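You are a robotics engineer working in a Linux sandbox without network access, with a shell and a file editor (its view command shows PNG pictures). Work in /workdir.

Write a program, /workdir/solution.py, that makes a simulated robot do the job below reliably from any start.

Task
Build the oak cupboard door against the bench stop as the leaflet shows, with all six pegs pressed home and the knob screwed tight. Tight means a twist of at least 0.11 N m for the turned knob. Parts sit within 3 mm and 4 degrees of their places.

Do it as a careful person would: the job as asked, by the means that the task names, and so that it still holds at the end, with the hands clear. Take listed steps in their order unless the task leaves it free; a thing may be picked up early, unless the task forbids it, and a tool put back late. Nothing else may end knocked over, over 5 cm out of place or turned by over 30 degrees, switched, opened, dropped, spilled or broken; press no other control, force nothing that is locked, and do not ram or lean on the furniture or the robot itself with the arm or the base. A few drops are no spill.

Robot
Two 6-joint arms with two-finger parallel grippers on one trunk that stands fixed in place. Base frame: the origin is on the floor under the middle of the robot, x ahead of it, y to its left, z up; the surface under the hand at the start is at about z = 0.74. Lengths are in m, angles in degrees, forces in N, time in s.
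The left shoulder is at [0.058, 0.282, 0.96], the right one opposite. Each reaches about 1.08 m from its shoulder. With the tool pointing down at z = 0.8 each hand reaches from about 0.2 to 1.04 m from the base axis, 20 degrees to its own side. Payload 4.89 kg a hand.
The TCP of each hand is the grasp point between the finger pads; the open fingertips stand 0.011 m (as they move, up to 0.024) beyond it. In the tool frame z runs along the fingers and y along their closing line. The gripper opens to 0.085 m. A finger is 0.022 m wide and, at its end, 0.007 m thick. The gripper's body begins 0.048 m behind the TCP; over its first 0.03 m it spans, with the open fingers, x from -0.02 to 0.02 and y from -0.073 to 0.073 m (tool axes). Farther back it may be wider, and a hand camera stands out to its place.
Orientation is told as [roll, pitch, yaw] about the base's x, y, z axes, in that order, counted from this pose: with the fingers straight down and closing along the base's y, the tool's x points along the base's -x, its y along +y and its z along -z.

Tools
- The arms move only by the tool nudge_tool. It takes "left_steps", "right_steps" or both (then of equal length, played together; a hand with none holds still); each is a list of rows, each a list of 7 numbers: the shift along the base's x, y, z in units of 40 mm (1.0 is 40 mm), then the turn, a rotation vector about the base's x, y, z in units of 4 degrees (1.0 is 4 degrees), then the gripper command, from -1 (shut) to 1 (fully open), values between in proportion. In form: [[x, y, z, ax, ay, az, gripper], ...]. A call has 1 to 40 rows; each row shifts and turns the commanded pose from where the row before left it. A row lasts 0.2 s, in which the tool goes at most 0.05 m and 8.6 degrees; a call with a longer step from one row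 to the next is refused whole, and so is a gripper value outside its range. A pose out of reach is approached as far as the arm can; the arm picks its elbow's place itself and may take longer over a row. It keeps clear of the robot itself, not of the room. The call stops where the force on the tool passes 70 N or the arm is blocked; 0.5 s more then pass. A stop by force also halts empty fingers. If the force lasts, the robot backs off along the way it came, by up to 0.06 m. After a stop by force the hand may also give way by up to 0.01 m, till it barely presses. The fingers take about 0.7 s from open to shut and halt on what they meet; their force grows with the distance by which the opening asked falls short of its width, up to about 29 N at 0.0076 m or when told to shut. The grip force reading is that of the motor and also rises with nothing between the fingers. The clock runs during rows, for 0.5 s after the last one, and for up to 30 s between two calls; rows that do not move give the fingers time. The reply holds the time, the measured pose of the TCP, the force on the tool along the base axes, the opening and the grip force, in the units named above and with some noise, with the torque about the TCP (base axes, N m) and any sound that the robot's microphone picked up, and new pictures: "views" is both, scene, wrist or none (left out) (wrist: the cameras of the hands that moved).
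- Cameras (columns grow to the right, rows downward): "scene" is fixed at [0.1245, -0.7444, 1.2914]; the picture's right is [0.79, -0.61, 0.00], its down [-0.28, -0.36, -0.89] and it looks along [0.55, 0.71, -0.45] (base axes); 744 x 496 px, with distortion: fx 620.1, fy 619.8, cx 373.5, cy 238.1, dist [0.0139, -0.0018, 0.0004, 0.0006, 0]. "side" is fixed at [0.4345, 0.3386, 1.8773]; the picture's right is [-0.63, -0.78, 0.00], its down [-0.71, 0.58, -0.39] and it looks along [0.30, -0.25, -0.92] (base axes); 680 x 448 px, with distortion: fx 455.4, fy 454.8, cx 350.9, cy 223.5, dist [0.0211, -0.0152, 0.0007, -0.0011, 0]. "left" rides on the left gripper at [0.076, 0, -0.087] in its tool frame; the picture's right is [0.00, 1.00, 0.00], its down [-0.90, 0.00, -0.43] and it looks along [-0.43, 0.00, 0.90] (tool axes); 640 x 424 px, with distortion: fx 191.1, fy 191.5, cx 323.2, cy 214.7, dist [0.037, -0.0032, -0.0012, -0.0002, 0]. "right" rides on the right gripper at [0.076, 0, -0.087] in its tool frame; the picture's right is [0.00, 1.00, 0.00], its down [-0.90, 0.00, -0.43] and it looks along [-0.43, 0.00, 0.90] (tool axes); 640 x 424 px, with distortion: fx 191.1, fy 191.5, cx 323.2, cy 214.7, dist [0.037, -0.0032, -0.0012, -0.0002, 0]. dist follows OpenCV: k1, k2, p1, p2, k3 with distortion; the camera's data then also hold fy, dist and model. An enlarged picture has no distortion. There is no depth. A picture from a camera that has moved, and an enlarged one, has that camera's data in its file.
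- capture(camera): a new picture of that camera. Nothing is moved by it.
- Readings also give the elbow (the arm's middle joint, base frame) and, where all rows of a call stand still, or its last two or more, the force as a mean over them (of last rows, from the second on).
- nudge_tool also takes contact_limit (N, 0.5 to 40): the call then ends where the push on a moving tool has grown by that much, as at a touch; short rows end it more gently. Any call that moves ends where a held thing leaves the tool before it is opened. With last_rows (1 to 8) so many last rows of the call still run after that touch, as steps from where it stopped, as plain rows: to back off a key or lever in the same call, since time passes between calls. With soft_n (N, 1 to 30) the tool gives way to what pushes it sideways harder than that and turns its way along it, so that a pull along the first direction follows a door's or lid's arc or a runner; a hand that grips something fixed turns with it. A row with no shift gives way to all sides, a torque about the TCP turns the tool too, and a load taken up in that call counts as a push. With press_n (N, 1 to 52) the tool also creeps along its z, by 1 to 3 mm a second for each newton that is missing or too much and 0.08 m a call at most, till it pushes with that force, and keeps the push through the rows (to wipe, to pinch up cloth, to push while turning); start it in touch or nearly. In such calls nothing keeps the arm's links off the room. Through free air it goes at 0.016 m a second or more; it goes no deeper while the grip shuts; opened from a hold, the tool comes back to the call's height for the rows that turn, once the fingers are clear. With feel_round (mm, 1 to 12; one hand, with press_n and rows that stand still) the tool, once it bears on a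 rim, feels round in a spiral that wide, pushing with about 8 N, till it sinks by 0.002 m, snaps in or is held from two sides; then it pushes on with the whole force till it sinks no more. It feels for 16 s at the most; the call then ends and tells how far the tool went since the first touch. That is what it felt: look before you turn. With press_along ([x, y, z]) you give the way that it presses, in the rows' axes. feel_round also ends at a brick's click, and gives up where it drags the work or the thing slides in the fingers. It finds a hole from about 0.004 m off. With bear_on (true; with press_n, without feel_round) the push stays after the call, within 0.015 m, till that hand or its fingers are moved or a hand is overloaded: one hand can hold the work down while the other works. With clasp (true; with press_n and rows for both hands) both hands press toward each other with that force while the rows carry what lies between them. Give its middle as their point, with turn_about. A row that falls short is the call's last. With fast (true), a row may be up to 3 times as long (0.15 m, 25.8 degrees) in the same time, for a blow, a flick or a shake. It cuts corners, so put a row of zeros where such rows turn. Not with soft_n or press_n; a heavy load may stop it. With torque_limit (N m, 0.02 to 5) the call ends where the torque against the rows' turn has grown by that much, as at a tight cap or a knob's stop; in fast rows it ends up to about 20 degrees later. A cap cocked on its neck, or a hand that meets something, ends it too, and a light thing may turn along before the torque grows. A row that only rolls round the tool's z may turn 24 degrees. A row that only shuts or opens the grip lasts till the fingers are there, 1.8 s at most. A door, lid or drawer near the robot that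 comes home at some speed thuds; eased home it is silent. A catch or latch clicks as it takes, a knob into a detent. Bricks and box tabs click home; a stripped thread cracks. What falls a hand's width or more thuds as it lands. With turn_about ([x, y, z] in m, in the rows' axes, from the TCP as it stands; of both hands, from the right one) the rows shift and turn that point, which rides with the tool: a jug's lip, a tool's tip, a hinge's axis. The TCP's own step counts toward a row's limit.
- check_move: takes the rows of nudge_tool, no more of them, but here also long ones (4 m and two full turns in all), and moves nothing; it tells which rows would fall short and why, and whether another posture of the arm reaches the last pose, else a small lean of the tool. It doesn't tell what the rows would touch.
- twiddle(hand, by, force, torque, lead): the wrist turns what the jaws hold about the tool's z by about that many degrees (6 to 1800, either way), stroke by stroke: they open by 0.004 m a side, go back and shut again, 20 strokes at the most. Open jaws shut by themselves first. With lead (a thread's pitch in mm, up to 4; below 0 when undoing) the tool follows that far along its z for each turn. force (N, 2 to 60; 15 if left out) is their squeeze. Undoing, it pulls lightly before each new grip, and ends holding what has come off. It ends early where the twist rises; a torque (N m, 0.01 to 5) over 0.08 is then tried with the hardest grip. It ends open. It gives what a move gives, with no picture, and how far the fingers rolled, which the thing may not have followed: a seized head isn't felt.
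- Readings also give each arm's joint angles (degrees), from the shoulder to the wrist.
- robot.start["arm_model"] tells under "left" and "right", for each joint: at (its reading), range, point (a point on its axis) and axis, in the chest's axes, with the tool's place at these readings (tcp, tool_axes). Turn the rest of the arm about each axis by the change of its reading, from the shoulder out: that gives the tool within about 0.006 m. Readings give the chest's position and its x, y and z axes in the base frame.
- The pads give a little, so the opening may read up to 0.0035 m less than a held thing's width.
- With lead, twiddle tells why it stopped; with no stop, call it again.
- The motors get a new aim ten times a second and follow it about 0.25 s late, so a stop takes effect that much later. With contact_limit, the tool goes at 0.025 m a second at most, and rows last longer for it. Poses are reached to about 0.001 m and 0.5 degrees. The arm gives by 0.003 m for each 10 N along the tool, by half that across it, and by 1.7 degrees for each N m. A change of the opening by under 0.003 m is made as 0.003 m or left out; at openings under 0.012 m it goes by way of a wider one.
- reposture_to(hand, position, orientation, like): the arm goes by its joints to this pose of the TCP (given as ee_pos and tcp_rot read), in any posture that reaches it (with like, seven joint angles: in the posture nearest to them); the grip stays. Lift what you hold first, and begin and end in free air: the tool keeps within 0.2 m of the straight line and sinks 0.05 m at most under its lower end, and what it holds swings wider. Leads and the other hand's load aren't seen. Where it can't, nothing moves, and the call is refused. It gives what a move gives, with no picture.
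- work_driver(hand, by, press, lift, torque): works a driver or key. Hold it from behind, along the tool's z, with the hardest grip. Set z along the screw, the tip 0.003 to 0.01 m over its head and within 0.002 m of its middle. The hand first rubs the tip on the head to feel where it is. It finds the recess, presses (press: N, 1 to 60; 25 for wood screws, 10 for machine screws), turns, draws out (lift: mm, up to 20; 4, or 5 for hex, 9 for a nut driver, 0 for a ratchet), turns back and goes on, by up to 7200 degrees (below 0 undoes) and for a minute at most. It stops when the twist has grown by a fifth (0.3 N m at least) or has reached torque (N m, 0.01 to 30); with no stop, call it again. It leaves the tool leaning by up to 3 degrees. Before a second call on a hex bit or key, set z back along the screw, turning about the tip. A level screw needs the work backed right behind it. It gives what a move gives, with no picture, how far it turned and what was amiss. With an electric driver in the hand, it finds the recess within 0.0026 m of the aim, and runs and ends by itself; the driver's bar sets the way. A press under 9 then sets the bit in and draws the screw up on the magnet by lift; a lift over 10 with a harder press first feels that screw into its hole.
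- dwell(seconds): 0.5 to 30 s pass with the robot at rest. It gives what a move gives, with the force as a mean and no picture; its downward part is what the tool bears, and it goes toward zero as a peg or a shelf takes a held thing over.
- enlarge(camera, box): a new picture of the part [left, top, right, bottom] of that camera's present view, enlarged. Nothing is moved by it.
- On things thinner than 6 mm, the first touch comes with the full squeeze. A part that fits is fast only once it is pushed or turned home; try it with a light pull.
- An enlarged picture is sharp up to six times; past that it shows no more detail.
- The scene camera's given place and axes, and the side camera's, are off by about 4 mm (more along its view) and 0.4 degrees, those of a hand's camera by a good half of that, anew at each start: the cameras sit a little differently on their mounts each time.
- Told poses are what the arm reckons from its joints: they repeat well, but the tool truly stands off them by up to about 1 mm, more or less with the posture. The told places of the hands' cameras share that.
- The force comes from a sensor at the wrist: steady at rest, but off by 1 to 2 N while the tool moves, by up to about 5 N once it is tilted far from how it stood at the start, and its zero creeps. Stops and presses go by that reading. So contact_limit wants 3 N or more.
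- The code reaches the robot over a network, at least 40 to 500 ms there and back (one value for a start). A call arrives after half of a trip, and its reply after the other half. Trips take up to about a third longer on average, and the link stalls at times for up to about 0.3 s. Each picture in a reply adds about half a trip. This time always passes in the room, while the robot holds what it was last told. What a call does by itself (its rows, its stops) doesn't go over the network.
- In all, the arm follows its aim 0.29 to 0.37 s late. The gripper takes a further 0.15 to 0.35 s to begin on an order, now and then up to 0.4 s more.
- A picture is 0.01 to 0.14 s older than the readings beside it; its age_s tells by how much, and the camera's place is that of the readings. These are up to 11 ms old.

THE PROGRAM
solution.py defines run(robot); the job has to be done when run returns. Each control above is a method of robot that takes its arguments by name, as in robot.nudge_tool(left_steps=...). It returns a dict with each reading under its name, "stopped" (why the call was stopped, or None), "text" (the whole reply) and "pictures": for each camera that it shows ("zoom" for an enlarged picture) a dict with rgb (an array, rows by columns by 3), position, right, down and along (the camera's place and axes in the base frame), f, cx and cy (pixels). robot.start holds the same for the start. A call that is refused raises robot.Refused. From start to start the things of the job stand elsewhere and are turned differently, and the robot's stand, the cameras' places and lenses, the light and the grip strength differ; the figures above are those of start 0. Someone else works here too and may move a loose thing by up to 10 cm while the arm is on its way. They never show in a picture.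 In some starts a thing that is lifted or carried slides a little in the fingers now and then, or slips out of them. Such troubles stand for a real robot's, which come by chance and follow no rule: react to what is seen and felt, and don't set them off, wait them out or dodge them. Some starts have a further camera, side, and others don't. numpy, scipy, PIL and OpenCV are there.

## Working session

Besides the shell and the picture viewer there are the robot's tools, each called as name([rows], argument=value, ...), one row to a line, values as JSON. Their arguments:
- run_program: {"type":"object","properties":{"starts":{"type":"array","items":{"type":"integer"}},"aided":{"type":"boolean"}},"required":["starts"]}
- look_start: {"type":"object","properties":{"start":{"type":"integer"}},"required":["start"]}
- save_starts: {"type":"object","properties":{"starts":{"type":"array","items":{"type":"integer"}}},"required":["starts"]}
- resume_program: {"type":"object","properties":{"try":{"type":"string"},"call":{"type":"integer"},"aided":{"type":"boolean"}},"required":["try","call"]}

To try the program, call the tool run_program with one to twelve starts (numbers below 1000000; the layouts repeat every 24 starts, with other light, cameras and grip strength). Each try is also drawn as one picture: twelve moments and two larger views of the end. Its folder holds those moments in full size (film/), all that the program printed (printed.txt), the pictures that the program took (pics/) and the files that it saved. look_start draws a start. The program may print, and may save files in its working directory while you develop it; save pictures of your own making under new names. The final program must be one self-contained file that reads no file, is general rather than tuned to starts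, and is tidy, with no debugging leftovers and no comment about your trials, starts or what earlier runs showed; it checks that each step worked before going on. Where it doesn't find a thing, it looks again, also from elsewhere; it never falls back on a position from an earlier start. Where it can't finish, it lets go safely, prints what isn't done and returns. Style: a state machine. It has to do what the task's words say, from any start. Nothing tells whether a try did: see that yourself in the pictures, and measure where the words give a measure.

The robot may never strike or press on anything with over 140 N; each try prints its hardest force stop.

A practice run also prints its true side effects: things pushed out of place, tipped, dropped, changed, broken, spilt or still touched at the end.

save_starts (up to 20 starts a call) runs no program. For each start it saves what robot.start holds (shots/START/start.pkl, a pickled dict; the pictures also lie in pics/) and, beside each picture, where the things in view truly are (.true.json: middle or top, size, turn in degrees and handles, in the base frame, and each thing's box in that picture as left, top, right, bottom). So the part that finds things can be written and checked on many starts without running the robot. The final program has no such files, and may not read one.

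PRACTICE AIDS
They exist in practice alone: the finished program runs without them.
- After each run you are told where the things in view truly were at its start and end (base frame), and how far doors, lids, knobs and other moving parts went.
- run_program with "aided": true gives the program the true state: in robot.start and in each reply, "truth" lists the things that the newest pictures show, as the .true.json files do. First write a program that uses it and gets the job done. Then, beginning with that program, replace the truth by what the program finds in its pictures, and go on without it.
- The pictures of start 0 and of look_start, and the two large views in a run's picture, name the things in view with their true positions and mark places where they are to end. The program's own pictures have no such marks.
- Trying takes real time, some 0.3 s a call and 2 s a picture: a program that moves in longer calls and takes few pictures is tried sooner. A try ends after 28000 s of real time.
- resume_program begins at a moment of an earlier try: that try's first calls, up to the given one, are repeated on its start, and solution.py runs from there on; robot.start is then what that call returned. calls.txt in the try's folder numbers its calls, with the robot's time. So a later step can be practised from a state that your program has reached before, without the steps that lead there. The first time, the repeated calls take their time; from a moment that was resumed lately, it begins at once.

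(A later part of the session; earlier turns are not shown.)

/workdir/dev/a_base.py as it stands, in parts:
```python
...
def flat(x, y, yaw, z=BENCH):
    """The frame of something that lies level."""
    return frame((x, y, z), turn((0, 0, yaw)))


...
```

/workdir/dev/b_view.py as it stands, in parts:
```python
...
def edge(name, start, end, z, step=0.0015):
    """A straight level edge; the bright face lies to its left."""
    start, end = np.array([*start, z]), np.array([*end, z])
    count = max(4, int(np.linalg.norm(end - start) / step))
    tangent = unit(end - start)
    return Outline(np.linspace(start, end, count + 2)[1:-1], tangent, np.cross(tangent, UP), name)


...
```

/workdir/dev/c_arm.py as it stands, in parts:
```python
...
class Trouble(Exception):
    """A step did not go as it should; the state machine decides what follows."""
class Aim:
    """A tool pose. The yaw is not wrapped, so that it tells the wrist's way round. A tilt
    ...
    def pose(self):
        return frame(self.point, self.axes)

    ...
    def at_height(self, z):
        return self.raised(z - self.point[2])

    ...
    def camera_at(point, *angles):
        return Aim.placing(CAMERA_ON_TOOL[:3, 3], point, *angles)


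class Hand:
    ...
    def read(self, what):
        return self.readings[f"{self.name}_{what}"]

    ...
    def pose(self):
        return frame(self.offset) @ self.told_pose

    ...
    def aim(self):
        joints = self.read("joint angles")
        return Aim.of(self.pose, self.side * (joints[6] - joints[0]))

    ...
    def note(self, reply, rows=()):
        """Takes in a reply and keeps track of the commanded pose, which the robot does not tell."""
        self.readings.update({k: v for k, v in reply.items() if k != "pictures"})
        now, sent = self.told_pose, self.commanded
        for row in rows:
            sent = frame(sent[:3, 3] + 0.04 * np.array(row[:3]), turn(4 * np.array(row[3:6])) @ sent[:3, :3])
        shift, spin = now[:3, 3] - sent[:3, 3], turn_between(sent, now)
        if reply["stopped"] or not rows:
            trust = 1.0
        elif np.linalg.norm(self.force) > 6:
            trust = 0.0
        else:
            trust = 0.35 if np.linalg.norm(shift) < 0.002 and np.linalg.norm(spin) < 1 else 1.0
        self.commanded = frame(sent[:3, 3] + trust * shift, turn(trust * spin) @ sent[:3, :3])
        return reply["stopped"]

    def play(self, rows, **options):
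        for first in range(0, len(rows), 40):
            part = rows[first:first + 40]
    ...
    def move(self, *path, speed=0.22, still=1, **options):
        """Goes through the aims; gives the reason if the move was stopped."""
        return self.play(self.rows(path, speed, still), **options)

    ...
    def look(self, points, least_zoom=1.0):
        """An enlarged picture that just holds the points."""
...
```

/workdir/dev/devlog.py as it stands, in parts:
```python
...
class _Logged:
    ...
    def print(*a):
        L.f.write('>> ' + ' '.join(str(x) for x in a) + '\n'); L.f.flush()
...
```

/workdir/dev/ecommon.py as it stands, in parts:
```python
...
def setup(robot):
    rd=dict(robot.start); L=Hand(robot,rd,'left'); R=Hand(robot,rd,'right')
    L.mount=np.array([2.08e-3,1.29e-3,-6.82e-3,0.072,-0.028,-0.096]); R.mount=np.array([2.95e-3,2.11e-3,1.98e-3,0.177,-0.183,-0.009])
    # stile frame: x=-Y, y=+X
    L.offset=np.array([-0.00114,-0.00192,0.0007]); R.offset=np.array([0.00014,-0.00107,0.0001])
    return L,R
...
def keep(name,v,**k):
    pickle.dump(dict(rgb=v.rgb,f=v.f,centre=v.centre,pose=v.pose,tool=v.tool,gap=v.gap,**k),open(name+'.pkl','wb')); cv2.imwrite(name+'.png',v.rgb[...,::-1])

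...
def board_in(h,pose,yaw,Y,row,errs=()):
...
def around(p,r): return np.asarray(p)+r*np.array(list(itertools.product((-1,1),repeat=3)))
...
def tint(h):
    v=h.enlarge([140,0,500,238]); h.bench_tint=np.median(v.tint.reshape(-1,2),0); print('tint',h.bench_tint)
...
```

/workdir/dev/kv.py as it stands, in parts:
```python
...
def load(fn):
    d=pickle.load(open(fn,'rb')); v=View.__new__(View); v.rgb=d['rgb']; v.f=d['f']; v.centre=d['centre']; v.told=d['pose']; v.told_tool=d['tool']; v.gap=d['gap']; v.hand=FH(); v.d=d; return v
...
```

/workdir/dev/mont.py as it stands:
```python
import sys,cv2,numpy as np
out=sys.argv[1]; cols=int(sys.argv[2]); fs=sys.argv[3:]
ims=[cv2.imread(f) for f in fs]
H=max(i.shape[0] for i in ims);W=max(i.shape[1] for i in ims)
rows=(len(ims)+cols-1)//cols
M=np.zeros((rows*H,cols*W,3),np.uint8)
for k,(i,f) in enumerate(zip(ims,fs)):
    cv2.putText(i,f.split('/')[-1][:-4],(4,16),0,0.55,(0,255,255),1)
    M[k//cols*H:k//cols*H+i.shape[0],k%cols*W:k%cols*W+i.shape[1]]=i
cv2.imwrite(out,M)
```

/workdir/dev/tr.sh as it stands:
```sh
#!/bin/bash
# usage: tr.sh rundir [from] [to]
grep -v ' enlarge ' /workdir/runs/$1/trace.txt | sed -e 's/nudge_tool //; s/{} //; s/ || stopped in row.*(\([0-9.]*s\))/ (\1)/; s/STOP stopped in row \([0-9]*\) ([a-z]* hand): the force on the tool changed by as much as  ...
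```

```bash
cd /workdir/dev; W=210 ./tr.sh 015_start0; cd ../runs/015_start0;  python3 /workdir/dev/mont.py /tmp/m.png 3 m0[1-6].png; tail -1 calls.txt
```

```text
#1 L n20 d[-37.1,430.9,4.5] g-0.44 -> [0.7142,0.3564,0.8291] [-0.1,-0.2,-115.1] F[-0.2,-0.5,0.3] gap 0.0244 gf 0.1 t=343.7
>> tint [-0.23309231 -0.09050083]
>> peg 1 -69.4 364.0 6.5 yaw 64.78 pitch 0.0 in tool [65.6 -0.3 83.1] [ 1.     0.002 -0.003] {'head': 0.82,'shank': 0.9,'taper': 0.9,'tip': 1.0,'top': 0.89}
#4 L n11 d[22.0,47.5,-48.9] g-0.44 -> [0.7358,0.4045,0.7798] [-0.2,45.0,-115.4] F[-0.7,-1.5,-1.1] gap 0.0244 gf 0.1 t=348.5
>> peg 2 -69.5 364.1 6.5 yaw 64.83 pitch 0.0 in tool [-15.1   0.3  32.9] [ 0.707 -0.002  0.707] {'head': 0.82,'shank': 0.87,'taper': 0.8,'tip': 1.0}
#6 {cl4} L n1 d[-0.0,-0.0,-17.9] g-0.44 -> [0.7357,0.4043,0.7644] [-0.2,45.0,-115.3] F[-0.6,-1.2,-1.1] gap 0.0241 gf 0.0 t=351.2 TOUCH
>> touch [-2.86266958e-04 -8.59245049e-05 -5.76502698e-04]
#7 L n3 d[0.0,0.0,1.0] g-0.44 -> [0.7356,0.4044,0.7653] [-0.3,45.0,-115.4] F[-0.3,-1.4,-1.7] gap 0.0244 gf 0.2 t=352.9
>> touch [-3.86266958e-04  1.40754951e-05  3.23497302e-04]
#8 L n1 d[0.0,0.0,0.0] g-1.00 -> [0.7356,0.4044,0.7653] [-0.3,45.0,-115.4] F[-0.4,-1.4,-2.0] gap 0.0133 gf 29.0 t=354.7
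#9 L n4 d[-0.0,0.0,60.0] g-1.00 -> [0.7357,0.4043,0.8252] [-0.2,45.0,-115.4] F[-0.3,-1.3,-1.5] gap 0.0133 gf 28.4 t=356.6
>> peg 3 -69.6 363.5 67.0 yaw 64.53 pitch 2.1 in tool [-4.7  0.4 22. ] [0.733 0.004 0.68 ] {'head': 0.0,'shank': 0.87,'taper': 0.9,'tip': 1.0}
#11 L n26 d[70.7,-227.6,-20.2] g-1.00 -> [0.8063,0.1763,0.8051] [-0.1,-44.9,0.2] F[1.7,-2.4,0.0] gap 0.0133 gf 29.2 t=363.7
>> peg 4 14.7 125.2 53.6 yaw 159.30 pitch -88.6 in tool [-5.   0.6 22.2] [0.722 0.01  0.692] {'head': 0.0,'shank': 0.9,'taper': 0.9,'tip': 1.0}
#13 L n5 d[0.0,0.2,-6.0] g-1.00 -> [0.8063,0.1762,0.7989] [-0.1,-44.9,0.2] F[0.7,-2.1,-0.5] gap 0.0133 gf 29.1 t=366.5
#14 L n4 d[0.0,0.2,-2.9] g-1.00 -> [0.8062,0.1763,0.7962] [-0.1,-44.9,0.2] F[1.9,-2.1,0.4] gap 0.0133 gf 29.0 t=368.4
#15 L n4 d[0.0,0.2,-3.0] g-1.00 -> [0.8061,0.1761,0.7947] [-0.1,-45.1,0.2] F[2.0,-1.6,2.8] gap 0.0133 gf 28.8 t=370.3
#16 L n4 d[0.1,0.2,-3.6] g-1.00 -> [0.8063,0.1762,0.7933] [-0.1,-45.3,0.2] F[1.0,-2.5,6.2] gap 0.0133 gf 28.6 t=372.3
#17 L n4 d[0.0,0.0,-3.0] g-1.00 -> [0.8061,0.1761,0.789] [0.1,-45.2,0.0] F[1.8,-2.3,4.1] gap 0.0133 gf 29.4 t=374.2
>> peg 5 15.0 124.9 37.2 yaw -1.26 pitch -89.5 in tool [-5.1  0.5 22.8] [ 0.703 -0.001  0.711] {'head': 0.0,'shank': 0.7,'taper': 0.0,'tip': 0.11}
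#19 L n1 d[0.0,0.0,0.0] g-0.44 -> [0.8061,0.1761,0.7889] [0.1,-45.2,0.0] F[2.1,-1.9,-0.2] gap 0.0237 gf 0.1 t=377.1
#20 L n2 d[0.0,0.0,29.9] g-0.44 -> [0.8056,0.1769,0.8169] [0.1,-45.2,0.0] F[1.4,-2.7,-0.1] gap 0.0237 gf 0.1 t=378.6
#21 L n10 d[20.2,-0.2,16.0] g-1.00 -> [0.8267,0.1771,0.8324] [0.0,0.1,0.0] F[0.2,0.3,-0.5] gap 0.0 gf 23.5 t=381.7
#22 {cl4} L n1 d[-0.3,-0.1,-39.8] g-1.00 -> [0.8266,0.177,0.808] [0.1,0.1,0.0] F[-0.2,-0.2,0.1] gap 0.0 gf 23.4 t=384.1 TOUCH
#23 {'press_n': 40} L n15 d[0.0,0.0,0.0] g-1.00 -> [0.8268,0.1765,0.8008] [0.1,-0.4,0.0] F[-8.9,3.2,39.4] gap 0.0 gf 19.0 t=388.2 || heard: snap
>> top 0.7779111795925762
#24 L n3 d[0.0,0.0,50.0] g-1.00 -> [0.8264,0.1765,0.8292] [0.0,0.3,0.0] F[0.1,-0.5,-1.1] gap 0.0 gf 23.0 t=390.0
#25 L n24 d[27.5,70.8,-0.4] g-0.44 -> [0.8542,0.2463,0.8285] [-0.1,-0.1,-145.2] F[-0.7,-0.4,0.0] gap 0.0241 gf 0.1 t=396.0
>> tint [-0.1917553  -0.03312492]
>> peg 6 95.8 232.2 6.5 yaw 35.00 pitch 0.0 in tool [64.7 -0.8 82.6] [ 1.    -0.003 -0.002] {'head': 0.59,'shank': 0.83,'taper': 0.8,'tip': 1.0,'top': 0.89}
#28 L n11 d[42.3,29.7,-48.7] g-0.44 -> [0.8957,0.2764,0.7794] [0.0,44.9,-145.1] F[0.4,-1.0,-0.6] gap 0.0241 gf 0.1 t=400.8
>> peg 7 95.9 232.1 6.5 yaw 35.56 pitch 0.0 in tool [-14.3   0.3  33.2] [ 0.708 -0.011  0.706] {'head': 0.79,'shank': 0.87,'taper': 0.9,'tip': 0.89}
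#30 {cl4} L n1 d[0.4,-0.1,-17.8] g-0.44 -> [0.8966,0.276,0.7642] [0.0,44.9,-144.6] F[0.4,-3.0,0.0] gap 0.0241 gf 0.1 t=403.7 TOUCH
>> touch [ 0.00012892 -0.00044524 -0.0007765 ]
#31 L n3 d[0.0,0.0,1.0] g-0.44 -> [0.8964,0.2762,0.7651] [0.0,44.9,-144.6] F[0.0,-1.5,-0.7] gap 0.0241 gf 0.0 t=405.5
>> touch [-7.10815227e-05 -2.45238695e-04  1.23497302e-04]
#32 L n1 d[0.0,0.0,0.0] g-1.00 -> [0.8965,0.2762,0.7651] [0.0,44.9,-144.6] F[0.3,-1.6,-0.6] gap 0.0133 gf 29.0 t=407.3
#33 L n4 d[-0.0,0.1,60.0] g-1.00 -> [0.8963,0.2762,0.825] [0.0,44.9,-144.6] F[0.8,-2.4,-1.5] gap 0.0133 gf 28.5 t=409.3
>> peg 8 95.6 231.6 67.0 yaw 35.52 pitch 1.9 in tool [-4.4  0.  22. ] [ 0.732 -0.002  0.682] {'shank': 0.87,'taper': 0.8,'tip': 1.0}
#35 L n27 d[-88.6,-342.8,-20.0] g-1.00 -> [0.8083,-0.0659,0.8051] [-0.3,-45.0,-20.0] F[2.5,-2.2,0.9] gap 0.0133 gf 28.7 t=416.5
>> peg 9 15.6 -123.5 53.5 yaw 148.36 pitch -88.9 in tool [-4.8  0.8 22.2] [0.72  0.007 0.694] {'head': 0.0,'shank': 0.87,'taper': 0.8,'tip': 1.0}
#37 L n5 d[-0.2,-0.3,-6.0] g-1.00 -> [0.8078,-0.0663,0.7988] [-0.3,-45.0,-20.0] F[2.5,-2.9,0.3] gap 0.0133 gf 29.4 t=419.4
#38 L n4 d[-0.0,-0.1,-2.9] g-1.00 -> [0.8074,-0.0665,0.7961] [-0.3,-45.0,-20.0] F[2.3,-3.2,1.5] gap 0.0133 gf 28.7 t=421.4
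#39 L n4 d[0.1,-0.0,-3.0] g-1.00 -> [0.8072,-0.0667,0.7944] [0.2,-45.3,-19.9] F[1.4,-3.0,3.5] gap 0.0133 gf 28.8 t=423.4
#40 L n4 d[0.2,0.0,-3.5] g-1.00 -> [0.8076,-0.067,0.7915] [0.2,-45.0,-20.0] F[0.5,-4.3,4.2] gap 0.0133 gf 29.1 t=425.4
#41 L n4 d[0.0,0.0,-3.0] g-1.00 -> [0.8078,-0.0667,0.7886] [0.2,-45.0,-20.0] F[0.1,-3.9,4.0] gap 0.0133 gf 28.7 t=427.4
>> peg 10 15.4 -124.8 36.3 yaw -71.52 pitch -89.6 in tool [-4.7  0.2 23. ] [ 0.704 -0.008  0.71 ] {'shank': 0.7,'taper': 0.2,'tip': 0.22}
#43 L n1 d[0.0,0.0,0.0] g-0.44 -> [0.8078,-0.0666,0.7886] [0.2,-45.0,-20.0] F[1.8,-2.0,0.8] gap 0.0237 gf 0.1 t=430.3
#44 L n2 d[0.0,0.0,30.6] g-0.44 -> [0.8085,-0.0664,0.8172] [0.2,-45.0,-20.0] F[2.6,-2.8,0.6] gap 0.0237 gf 0.0 t=431.8
#45 L n10 d[17.8,-6.7,14.8] g-1.00 -> [0.8258,-0.0731,0.8318] [0.1,-0.1,0.0] F[-0.7,0.0,-0.9] gap 0.0 gf 23.4 t=434.9
#46 {cl4} L n1 d[0.0,-0.1,-39.6] g-1.00 -> [0.8258,-0.0733,0.8078] [0.1,-0.1,0.0] F[0.1,-0.4,-0.4] gap 0.0 gf 23.5 t=437.3 TOUCH
#47 {'press_n': 40} L n15 d[0.0,0.0,0.0] g-1.00 -> [0.8261,-0.0736,0.8008] [-0.3,-0.4,0.0] F[-8.0,3.3,39.8] gap 0.0 gf 19.0 t=441.4 || heard: snap
>> top 0.7779111795925762
#48 L n3 d[0.0,0.0,50.0] g-1.00 -> [0.8257,-0.0734,0.8269] [0.0,0.0,0.0] F[-0.2,-0.1,-0.7] gap 0.0 gf 23.2 t=443.1
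212 443.1 s nudge_tool
```

View /tmp/m.png

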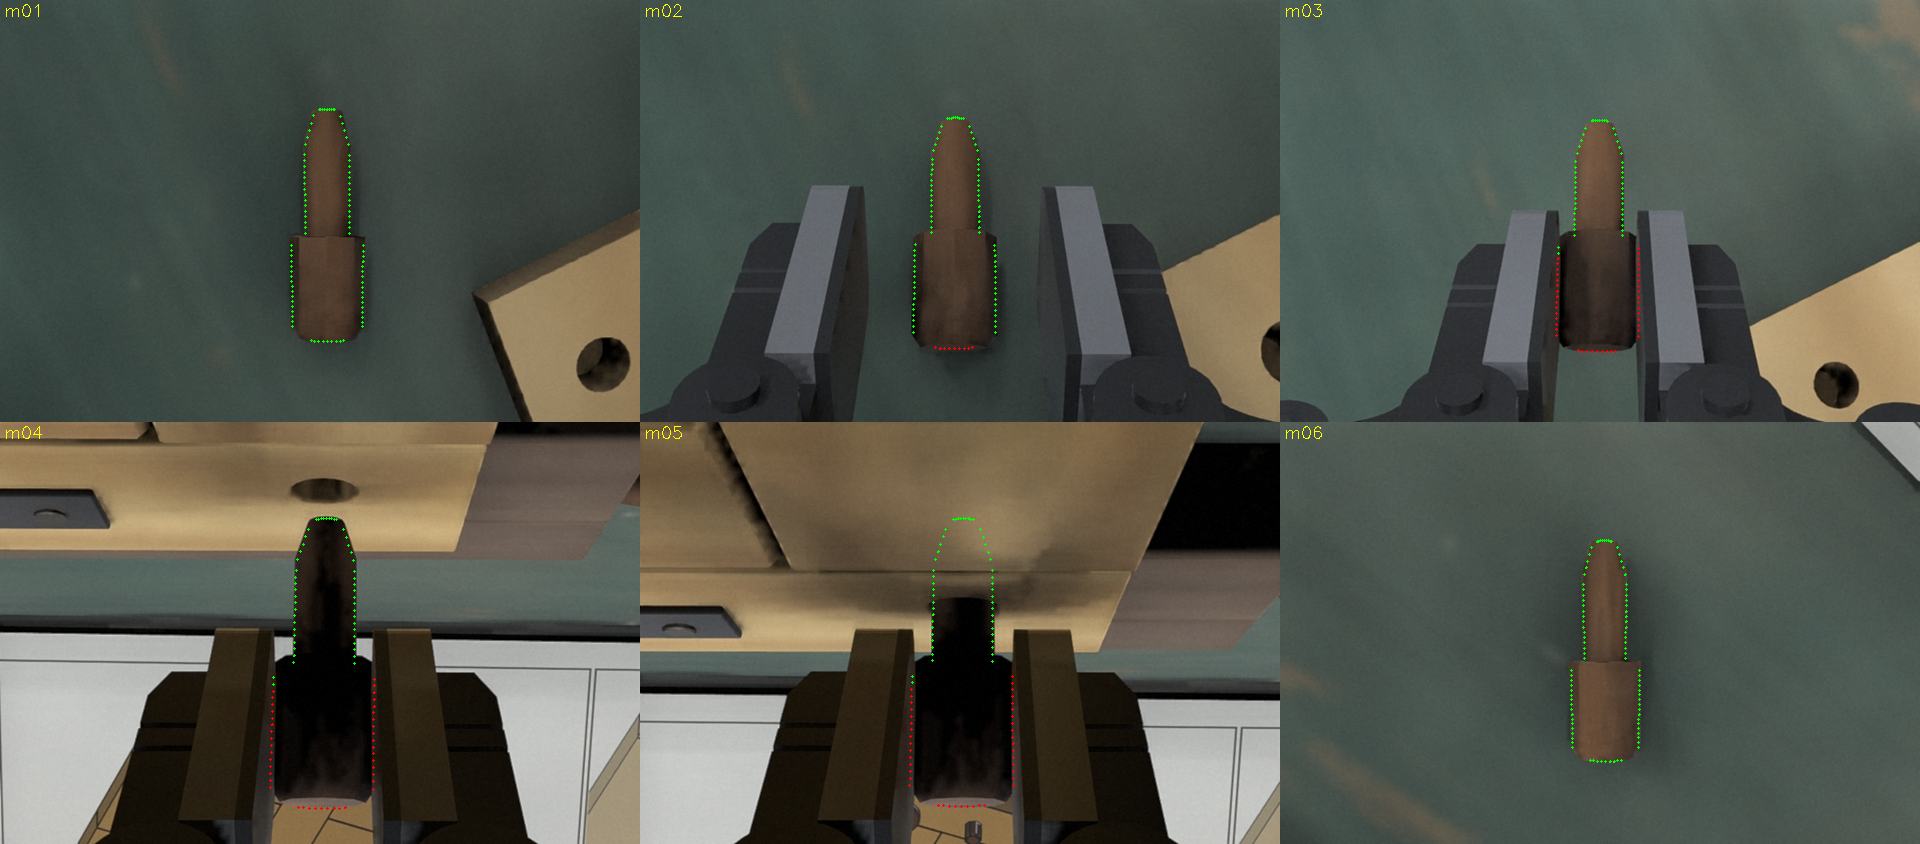

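```bash
cd /workdir/dev
cat > e11.py <<'E'
def run(robot):
    global DOOR
    L,R=setup(robot); h=R
    DOOR=DOOR@flat(0.0007,0.0008,0,0)
    L.move(L.aim.at_height(0.9),Aim((0.55,0.55,0.95)))
    board_in(h,flat(0.57,-0.21,-6),-6,0.0625,2)
    board_in(h,flat(0.566,-0.334,39),39,-0.0625,0)
    board_in(h,flat(0.685,-0.285,70),70,-0.0625,1)
    board_in(h,flat(0.883,-0.37,-29),-29,-0.0625,2)
    tint(h)
    for k,(eye,t) in enumerate((((0.90,-0.12,0.90),0),((0.80,-0.12,0.84),30),((0.76,-0.12,0.80),45))):
        h.move(Aim.camera_at(eye,0,t),still=2); keep(f'kn{k}',h.look(around((0.93,-0.12,0.75),0.035)))
E
cat a_base.py b_view.py c_arm.py ecommon.py e11.py devlog.py > ../solution.py; cd ../runs/010_start0; cat > /tmp/a.py <<'E'
exec(open('/workdir/dev/kv.py').read())
v=load('kn0.pkl'); d=v.pose[:3,:3]@np.array([(450-v.centre[0])/v.f,(358-v.centre[1])/v.f,1]); print(v.eye+d*(0.755-v.eye[2])/d[2])
E
python3 /tmp/a.py
```

```text
[ 0.97610146 -0.11953779  0.755     ]
```

```bash
cd /workdir/dev; sed -i 's/(0.90,-0.12,0.90),0),((0.80,-0.12,0.84),30),((0.76,-0.12,0.80),45)/(0.86,-0.15,0.92),10),((0.76,-0.15,0.83),40)/; s/(0.93,-0.12,0.75)/(0.976,-0.12,0.75)/; s/Aim.camera_at(eye,0,t)/Aim.camera_at(eye,0,t)/' e11.py; cat a_base.py b_view.py c_arm.py ecommon.py e11.py devlog.py > ../solution.py
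```

```text
(no output)
```

resume_program(try="015_start0", call=212)

```text
start 0: the program ran to its end; ended at 591 s after 88 calls; force stops 0; side effects: none; picture: runs/016_start0/film.png
truly, at the start (base frame, m): closing stile middle [0.544, 0.102, 0.755], turned 91.0 degrees; end rail middle [0.676, 0.403, 0.75], turned -6.0 degrees; middle rail middle [0.686, 0.007, 0.75], turned -59.0 degrees; end rail middle [0.897, 0.421, 0.75], turned 10.0 degrees; tongued board middle [0.57, -0.21, 0.75], turned 174.0 degrees; tongued board middle [0.566, -0.334, 0.75], turned -141.0 degrees; tongued board middle [0.658, -0.135, 0.75], turned 87.0 degrees; tongued board middle [0.685, -0.285, 0.75], turned -110.0 degrees; tongued board middle [0.73, -0.157, 0.75], turned -87.0 degrees; tongued board middle [0.883, -0.37, 0.75], turned -29.0 degrees; joint peg middle [0.745, 0.424, 0.747], turned 65.0 degrees; joint peg middle [0.853, 0.239, 0.747], turned -71.0 degrees; joint peg middle [0.779, 0.295, 0.762], turned -90.0 degrees; joint peg middle [0.821, 0.385, 0.762], turned -90.0 degrees; joint peg middle [0.821, 0.34, 0.762], turned -90.0 degrees; joint peg middle [0.915, 0.289, 0.747], turned 35.0 degrees
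truly, at the end (base frame, m): closing stile middle [0.544, 0.102, 0.755], turned 91.0 degrees; end rail middle [0.75, 0.176, 0.75], turned -90.0 degrees; middle rail middle [0.75, 0.05, 0.75], turned -90.0 degrees; end rail middle [0.75, -0.074, 0.75], turned 90.0 degrees; tongued board middle [0.635, 0.089, 0.76], turned 81.0 degrees; tongued board middle [0.67, -0.015, 0.75], turned -91.0 degrees; tongued board middle [0.791, 0.113, 0.75], turned 90.0 degrees; tongued board middle [0.685, -0.285, 0.75], turned -110.0 degrees; tongued board middle [0.751, 0.113, 0.75], turned -90.0 degrees; tongued board middle [0.883, -0.37, 0.75], turned -29.0 degrees; joint peg middle [0.826, 0.176, 0.76], turned 180.0 degrees; joint peg middle [0.853, 0.239, 0.747], turned -71.0 degrees; joint peg middle [0.78, 0.296, 0.762], turned -89.0 degrees; joint peg middle [0.821, 0.386, 0.762], turned -90.0 degrees; joint peg middle [0.826, -0.074, 0.76], turned 160.0 degrees; turned knob middle [0.975, -0.119, 0.754], turned 81.0 degrees
```

```bash
cd /workdir/dev; ./tr.sh 016_start0 | grep -E '>>|TOUCH|STOP' | cut -c1-170; cd ../runs/016_start0;  python3 /workdir/dev/mont.py /tmp/m.png 3 m0[1-6].png kn?.png; tail -1 calls.txt
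```

```text
>> fit 1 board -241.5 -261.2 0.0 yaw -6.01 pitch 0.0 {'back': 1.0,'left': 0.23,'right': 0.85}
>> fit 2 board -159.1 32.8 0.0 yaw -82.41 pitch 0.0 {'back': 1.0,'left': 0.0,'right': 0.0}
>> e 0 -159.1 32.8 -0.0 yaw -82.41 pitch 0.0 [-0.5  0.1 -0.1] [-0.02,-0.07,-0.01]
>> fit 3 board -104.0 57.9 0.0 yaw 87.22 pitch 0.0 {'back': 0.0,'front': 0.41,'left': 0.07,'right': 0.12}
>> fit 4 board -243.7 -383.8 0.0 yaw 39.00 pitch 0.0 {}
#27 {cl5} R n2 d[14.1,60.6,-48.1] g-1.00 -> [0.6558,-0.0081,0.7778] [0.0,0.3,86.8] F[-0.3,1.2,-0.6] gap 0.04 gf 28.1 t=497.1 TOUCH
>> fit 5 board -151.9 -83.6 0.0 yaw 86.88 pitch 0.0 {'back': 0.73,'left': 0.0,'right': 0.92}
>> e 0 -137.0 -62.9 -0.4 yaw 90.28 pitch 0.0 [-5.7  0.3  0.4] [0.05,-0.04,0.1]
#32 {cl8} R n3 d[67.0,0.4,0.4] g-1.00 -> [0.6695,0.0127,0.7772] [0.2,0.2,90.2] F[-2.3,0.2,-0.8] gap 0.04 gf 28.8 t=506.7 TOUCH
>> fit 6 board -17.0 -62.6 0.0 yaw 88.76 pitch 0.0 {'back': 0.0,'left': 0.0,'right': 0.24}
>> fit 7 board -124.7 -334.8 0.0 yaw 70.00 pitch 0.0 {}
>> fit 8 board -129.3 -305.6 0.0 yaw 71.90 pitch 0.0 {}
>> e 0 -129.3 -305.6 -0.1 yaw 71.90 pitch 0.0 [-0.2 -0.4  0.1] [0.07,-0.03,-0.02]
>> fit 9 board -60.0 -62.5 0.0 yaw 90.00 pitch 0.0 {'back': 0.0,'left': 0.0,'right': 0.0}
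>> fit 10 board 73.3 -419.8 0.0 yaw -29.00 pitch 0.0 {}
>> fit 11 board 72.4 -417.9 0.0 yaw -29.50 pitch 0.0 {}
>> e 0 72.4 -417.9 -0.0 yaw -29.50 pitch 0.0 [-0.3 -0.5 -0.3] [0.08,-0.05,0.0]
>> fit 12 board -100.0 -62.5 0.0 yaw 90.00 pitch 0.0 {'back': 0.0,'left': 0.0,'right': 0.0}
>> tint [-0.17691612  0.50880885]
300 590.5 s enlarge
```

View /tmp/m.png

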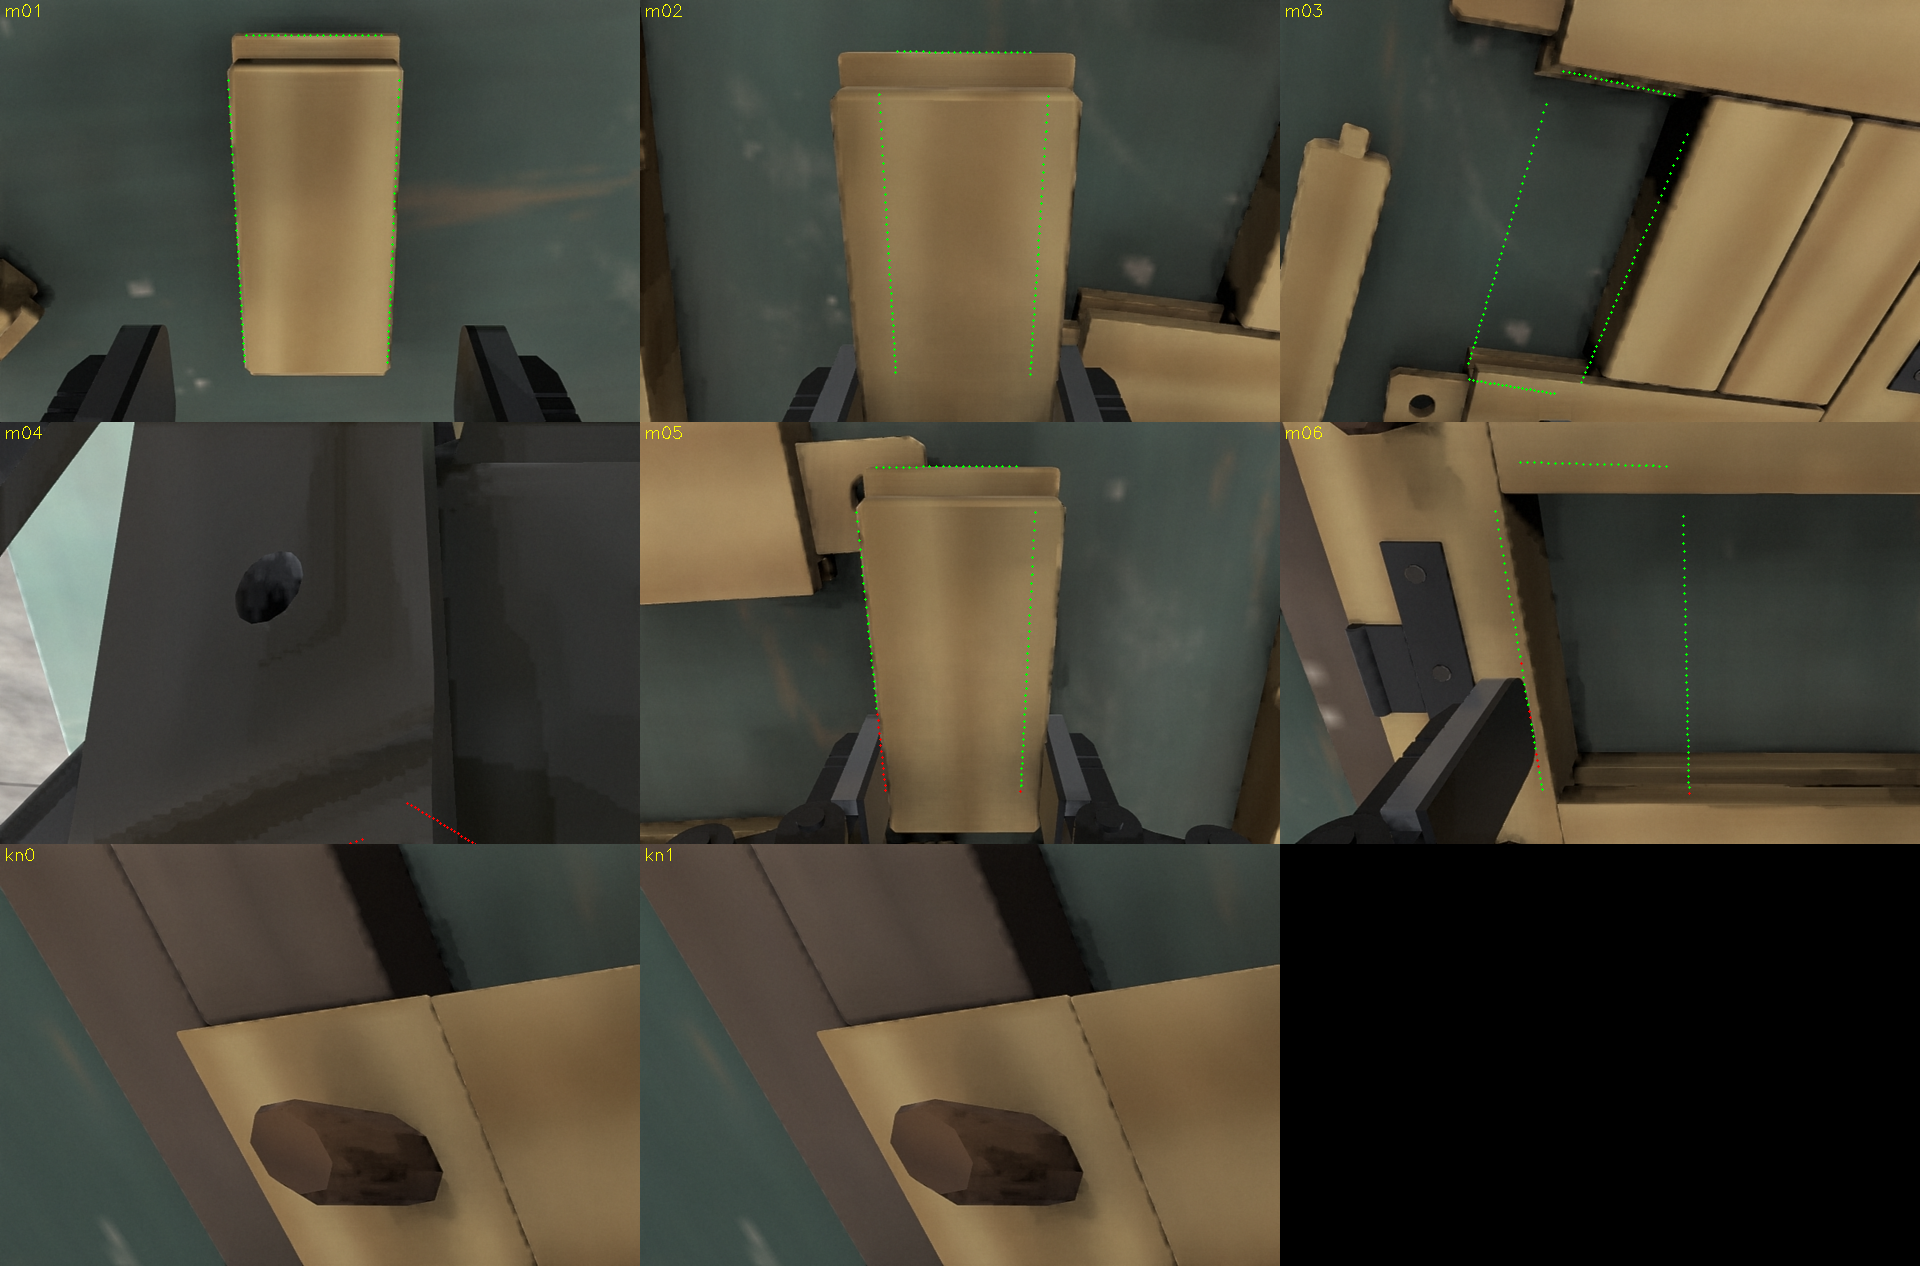

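```bash
cd /workdir/dev; W=330 ./tr.sh 016_start0 0 28
```

```text
#1 L n20 d[-274.7,625.3,122.3] g-1.00 -> [0.8248,-0.0727,0.886] [0.0,-0.1,0.0] F[-0.4,-0.6,0.3] gap 0.0 gf 23.3 t=444.6 || left hand out of reach,approached as far as the arm can: row 2 (row 2: joint 3 at its end (1 is at the shoulder); short by 0.012 m and 0.0 degrees)
#2 R n13 d[20.0,240.4,-110.0] g0.18 -> [0.5693,-0.2092,0.84] [-0.1,0.0,-5.9] F[0.1,0.1,0.0] gap 0.0503 gf 0.1 t=448.4
>> fit 1 board -241.5 -261.2 0.0 yaw -6.01 pitch 0.0 {'back': 1.0,'left': 0.23,'right': 0.85}
#4 R n3 d[22.3,-3.8,-44.9] g0.18 -> [0.592,-0.2131,0.7956] [-0.1,0.0,-5.9] F[0.0,0.7,0.0] gap 0.05 gf 0.1 t=450.9
#5 {cl5} R n1 d[-0.0,0.1,-30.2] g0.18 -> [0.5923,-0.2129,0.7646] [-0.1,0.0,-5.9] F[-0.4,0.2,0.2] gap 0.05 gf 0.0 t=453.2
#6 R n1 d[0.0,0.0,0.0] g-1.00 -> [0.5922,-0.2129,0.7647] [-0.1,0.0,-5.9] F[-0.2,0.2,0.3] gap 0.04 gf 28.5 t=455.5
#7 R n17 d[68.4,302.0,19.9] g-1.00 -> [0.6538,0.0602,0.8095] [-0.1,-0.2,-82.0] F[-0.4,0.2,-0.6] gap 0.04 gf 28.7 t=459.5 || right hand out of reach,approached as far as the arm can: row 14 (row 14: the arm would meet the other arm; short by 0.017 m and 5.0 degrees)
#8 {cl5} R n2 d[6.8,28.9,-47.8] g-1.00 -> [0.6536,0.0613,0.8084] [-0.1,-0.2,-81.9] F[-0.4,-0.1,0.0] gap 0.04 gf 29.0 t=460.9 || right hand out of reach,approached as far as the arm can: row 1 (row 1: the arm would meet the other arm; short by 0.026 m and 4.0 degrees)
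#9 R n2 d[0.0,0.0,0.0] g-1.00 -> [0.6536,0.0613,0.8085] [-0.1,-0.2,-81.9] F[-0.4,0.0,0.0] gap 0.04 gf 28.9 t=462.4
>> fit 2 board -159.1 32.8 0.0 yaw -82.41 pitch 0.0 {'back': 1.0,'left': 0.0,'right': 0.0}
#11 R n13 d[12.1,29.5,0.1] g-1.00 -> [0.6536,0.0613,0.8085] [-0.1,-0.2,-81.9] F[-0.6,-0.2,-0.3] gap 0.04 gf 28.7 t=464.6 || right hand out of reach,approached as far as the arm can: row 2 (row 2: the arm would meet the other arm; short by 0.004 m and 1.0 degrees)
#12 R n14 d[21.1,29.5,0.0] g-1.00 -> [0.6536,0.0613,0.8085] [-0.1,-0.2,-81.9] F[-0.5,0.1,-0.1] gap 0.04 gf 28.3 t=466.1 || right hand out of reach,approached as far as the arm can: row 2 (row 2: the arm would meet the other arm; short by 0.004 m and 1.0 degrees)
>> e 0 -159.1 32.8 -0.0 yaw -82.41 pitch 0.0 [-0.5  0.1 -0.1] [-0.02,-0.07,-0.01]
#13 {cl8} R n3 d[35.1,29.5,0.0] g-1.00 -> [0.6536,0.0612,0.8085] [-0.1,-0.2,-81.9] F[-0.5,0.1,0.0] gap 0.04 gf 28.6 t=467.5 || right hand out of reach,approached as far as the arm can: row 1 (row 1: the arm would meet the other arm; short by 0.023 m and 4.0 degrees)
#14 R n1 d[0.0,0.0,0.0] g0.13 -> [0.6536,0.0613,0.8072] [-0.1,-0.2,-82.4] F[-0.1,0.5,0.7] gap 0.0481 gf 0.1 t=469.2
#15 R n2 d[0.0,0.1,29.2] g0.13 -> [0.6536,0.0613,0.8072] [-0.1,-0.2,-82.4] F[-0.2,0.3,0.6] gap 0.0481 gf 0.1 t=470.5 || right hand out of reach,approached as far as the arm can: row 1 (row 1: the arm would meet the other arm; short by 0.029 m and 0.0 degrees)
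#16 R n6 d[-3.5,52.1,32.0] g-1.00 -> [0.6537,0.0613,0.8073] [-0.1,-0.2,-82.4] F[-0.3,0.3,0.5] gap 0.0 gf 23.7 t=472.5 || right hand out of reach,approached as far as the arm can: row 1 (row 1: the arm would meet the other arm; short by 0.031 m and 4.0 degrees)
#17 {cl5} R n2 d[-3.6,52.1,1.9] g-1.00 -> [0.6536,0.0613,0.8072] [-0.1,-0.2,-82.4] F[-0.1,0.4,0.7] gap 0.0 gf 23.3 t=473.8 || right hand out of reach,approached as far as the arm can: row 1 (row 1: the arm would meet the other arm; short by 0.026 m and 4.0 degrees)
#18 {cl8} R n3 d[29.5,52.1,2.0] g-1.00 -> [0.6537,0.0613,0.8072] [-0.1,-0.2,-82.4] F[-0.1,0.4,0.6] gap 0.0 gf 23.2 t=475.1 || right hand out of reach,approached as far as the arm can: row 1 (row 1: the arm would meet the other arm; short by 0.03 m and 4.0 degrees)
#19 R n5 d[45.9,-23.9,15.7] g1.00 -> [0.6536,0.0615,0.809] [-0.1,-0.2,-82.4] F[-0.5,0.4,0.1] gap 0.0851 gf 0.2 t=477.0 || right hand out of reach,approached as far as the arm can: row 1 (row 1: the arm would meet the other arm; short by 0.029 m and 0.0 degrees)
>> fit 3 board -104.0 57.9 0.0 yaw 87.22 pitch 0.0 {'back': 0.0,'front': 0.41,'left': 0.07,'right': 0.12}
#21 R n22 d[-87.7,-394.4,30.9] g0.18 -> [0.6536,0.0615,0.809] [-0.1,-0.2,-82.4] F[-0.5,0.1,0.1] gap 0.0503 gf 0.0 t=479.7 || right hand out of reach,approached as far as the arm can: row 1 (row 1: the arm would meet the other arm; short by 0.025 m and 0.0 degrees)
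>> fit 4 board -243.7 -383.8 0.0 yaw 39.00 pitch 0.0 {}
#23 R n19 d[-69.1,-379.3,-13.9] g0.18 -> [0.5844,-0.3184,0.7959] [0.2,0.1,38.9] F[-0.6,0.6,-0.2] gap 0.0503 gf 0.1 t=485.5
#24 {cl5} R n1 d[0.0,0.2,-30.3] g0.18 -> [0.584,-0.3181,0.7651] [0.2,0.1,38.9] F[0.0,-0.2,0.2] gap 0.0503 gf 0.1 t=487.8
#25 R n1 d[0.0,0.0,0.0] g-1.00 -> [0.584,-0.3181,0.7654] [0.2,0.1,38.9] F[-0.2,-0.3,0.2] gap 0.04 gf 28.3 t=490.4
#26 R n13 d[76.2,329.8,20.2] g-1.00 -> [0.6464,-0.0488,0.8105] [0.0,0.2,80.8] F[-0.3,0.1,-0.9] gap 0.04 gf 28.3 t=493.5 || right hand out of reach,approached as far as the arm can: row 10 (row 10: the arm would meet the other arm; short by 0.041 m and 6.0 degrees)
#27 {cl5} R n2 d[14.1,60.6,-48.1] g-1.00 -> [0.6558,-0.0081,0.7778] [0.0,0.3,86.8] F[-0.3,1.2,-0.6] gap 0.04 gf 28.1 t=497.1 TOUCH
#28 R n2 d[0.0,0.0,0.0] g-1.00 -> [0.656,-0.0081,0.778] [0.0,0.3,86.8] F[-0.1,1.2,-0.7] gap 0.04 gf 28.0 t=498.7
>> fit 5 board -151.9 -83.6 0.0 yaw 86.88 pitch 0.0 {'back': 0.73,'left': 0.0,'right': 0.92}
```

```bash
cd /workdir/dev
python3 - <<'E'
s=open('c_arm.py').read()
s=s.replace('''                return reply["stopped"]
        return None''','''                return reply["stopped"]
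            if "out of reach" in reply["text"]:
                raise Trouble(f"the {self.name} arm fell short")
        return None''')
open('c_arm.py','w').write(s)
E
sed -i 's/L.move(L.aim.at_height(0.9),Aim((0.55,0.55,0.95)))/L.move(Aim((0.75,0,0.86)),Aim((0.5,0.55,0.95)))/' e11.py;  cat a_base.py b_view.py c_arm.py ecommon.py e11.py devlog.py > ../solution.py
```

```text
(no output)
```

resume_program(try="015_start0", call=212)

```text
start 0: the program ran to its end; ended at 624 s after 82 calls; force stops 0; side effects: none; picture: runs/017_start0/film.png
truly, at the start (base frame, m): closing stile middle [0.544, 0.102, 0.755], turned 91.0 degrees; end rail middle [0.676, 0.403, 0.75], turned -6.0 degrees; middle rail middle [0.686, 0.007, 0.75], turned -59.0 degrees; end rail middle [0.897, 0.421, 0.75], turned 10.0 degrees; tongued board middle [0.57, -0.21, 0.75], turned 174.0 degrees; tongued board middle [0.566, -0.334, 0.75], turned -141.0 degrees; tongued board middle [0.658, -0.135, 0.75], turned 87.0 degrees; tongued board middle [0.685, -0.285, 0.75], turned -110.0 degrees; tongued board middle [0.73, -0.157, 0.75], turned -87.0 degrees; tongued board middle [0.883, -0.37, 0.75], turned -29.0 degrees; joint peg middle [0.745, 0.424, 0.747], turned 65.0 degrees; joint peg middle [0.853, 0.239, 0.747], turned -71.0 degrees; joint peg middle [0.779, 0.295, 0.762], turned -90.0 degrees; joint peg middle [0.821, 0.385, 0.762], turned -90.0 degrees; joint peg middle [0.821, 0.34, 0.762], turned -90.0 degrees; joint peg middle [0.915, 0.289, 0.747], turned 35.0 degrees
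truly, at the end (base frame, m): closing stile middle [0.544, 0.102, 0.755], turned 91.0 degrees; end rail middle [0.75, 0.176, 0.75], turned -90.0 degrees; middle rail middle [0.75, 0.051, 0.75], turned -90.0 degrees; end rail middle [0.75, -0.075, 0.75], turned 90.0 degrees; tongued board middle [0.711, 0.114, 0.75], turned 90.0 degrees; tongued board middle [0.791, -0.012, 0.75], turned -90.0 degrees; tongued board middle [0.791, 0.113, 0.75], turned 90.0 degrees; tongued board middle [0.751, -0.012, 0.75], turned -90.0 degrees; tongued board middle [0.751, 0.113, 0.75], turned -90.0 degrees; tongued board middle [0.711, -0.013, 0.75], turned -90.0 degrees; joint peg middle [0.826, 0.176, 0.76], turned 180.0 degrees; joint peg middle [0.853, 0.239, 0.747], turned -71.0 degrees; joint peg middle [0.78, 0.296, 0.762], turned -89.0 degrees; joint peg middle [0.821, 0.386, 0.762], turned -90.0 degrees; joint peg middle [0.826, 0.051, 0.76], turned -90.0 degrees; joint peg middle [0.826, -0.074, 0.76], turned 160.0 degrees
```

```bash
cd /workdir/dev; ./tr.sh 017_start0 | grep -E '>>|STOP|\|\|' | cut -c1-170; cd ../runs/017_start0;  python3 /workdir/dev/mont.py /tmp/m.png 2 m12.png kn?.png; tail -3 calls.txt
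```

```text
>> fit 1 board -241.2 -261.2 0.0 yaw -6.04 pitch 0.0 {'back': 0.82,'left': 0.12,'right': 0.85}
>> fit 2 board -150.1 61.9 0.0 yaw -90.38 pitch 0.0 {'back': 1.0,'left': 0.71,'right': 0.83}
>> e 0 -134.4 62.7 0.0 yaw -89.88 pitch 0.0 [ 0.2 -0.5 -0.4] [0.01,0.03,0.0]
>> fit 3 board -100.3 59.0 0.0 yaw 89.98 pitch 0.0 {'back': 0.0,'front': 1.0,'left': 0.78,'right': 0.8}
>> fit 4 board -245.3 -385.8 0.0 yaw 39.56 pitch 0.0 {'back': 1.0,'left': 0.68,'right': 0.6}
>> fit 5 board -148.6 -61.1 0.0 yaw 89.70 pitch 0.0 {'back': 1.0,'left': 0.67,'right': 0.58}
>> e 0 -134.9 -62.4 0.1 yaw 89.70 pitch -0.0 [-0.9 -0.3 -0.5] [0.04,-0.11,0.0]
>> fit 6 board -20.5 -59.4 0.0 yaw 90.01 pitch 0.0 {'back': 1.0,'front': 0.0,'left': 0.95,'right': 0.88}
>> fit 7 board -125.4 -336.1 0.0 yaw 70.10 pitch 0.0 {'back': 0.95,'left': 0.55,'right': 0.78}
>> fit 8 board -149.2 -62.1 0.0 yaw 90.27 pitch 0.0 {'back': 1.0,'left': 0.79,'right': 0.67}
>> e 0 -135.1 -62.3 -0.1 yaw 89.77 pitch 0.0 [-0.7 -0.4 -0.1] [0.04,-0.09,-0.03]
>> fit 9 board -60.4 -58.5 0.0 yaw 90.00 pitch 0.0 {'back': 0.64,'front': 0.0,'left': 0.9,'right': 0.75}
>> fit 10 board 71.2 -419.7 0.0 yaw -29.52 pitch 0.0 {'back': 1.0,'left': 0.25,'right': 0.7}
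>> fit 11 board -148.9 -62.8 0.0 yaw -89.77 pitch 0.0 {'back': 1.0,'left': 0.67,'right': 0.6}
>> e 0 -135.0 -63.1 -0.2 yaw -90.27 pitch -0.0 [-0.4 -0.3  0.1] [0.02,-0.04,-0.02]
>> fit 12 board -100.0 -59.1 0.0 yaw 90.10 pitch 0.0 {'back': 1.0,'front': 0.0,'left': 0.72,'right': 0.88}
>> tint [-0.18922138  0.49578   ]
292 620.7 s enlarge
293 623.5 s nudge_tool
294 624.0 s enlarge
```

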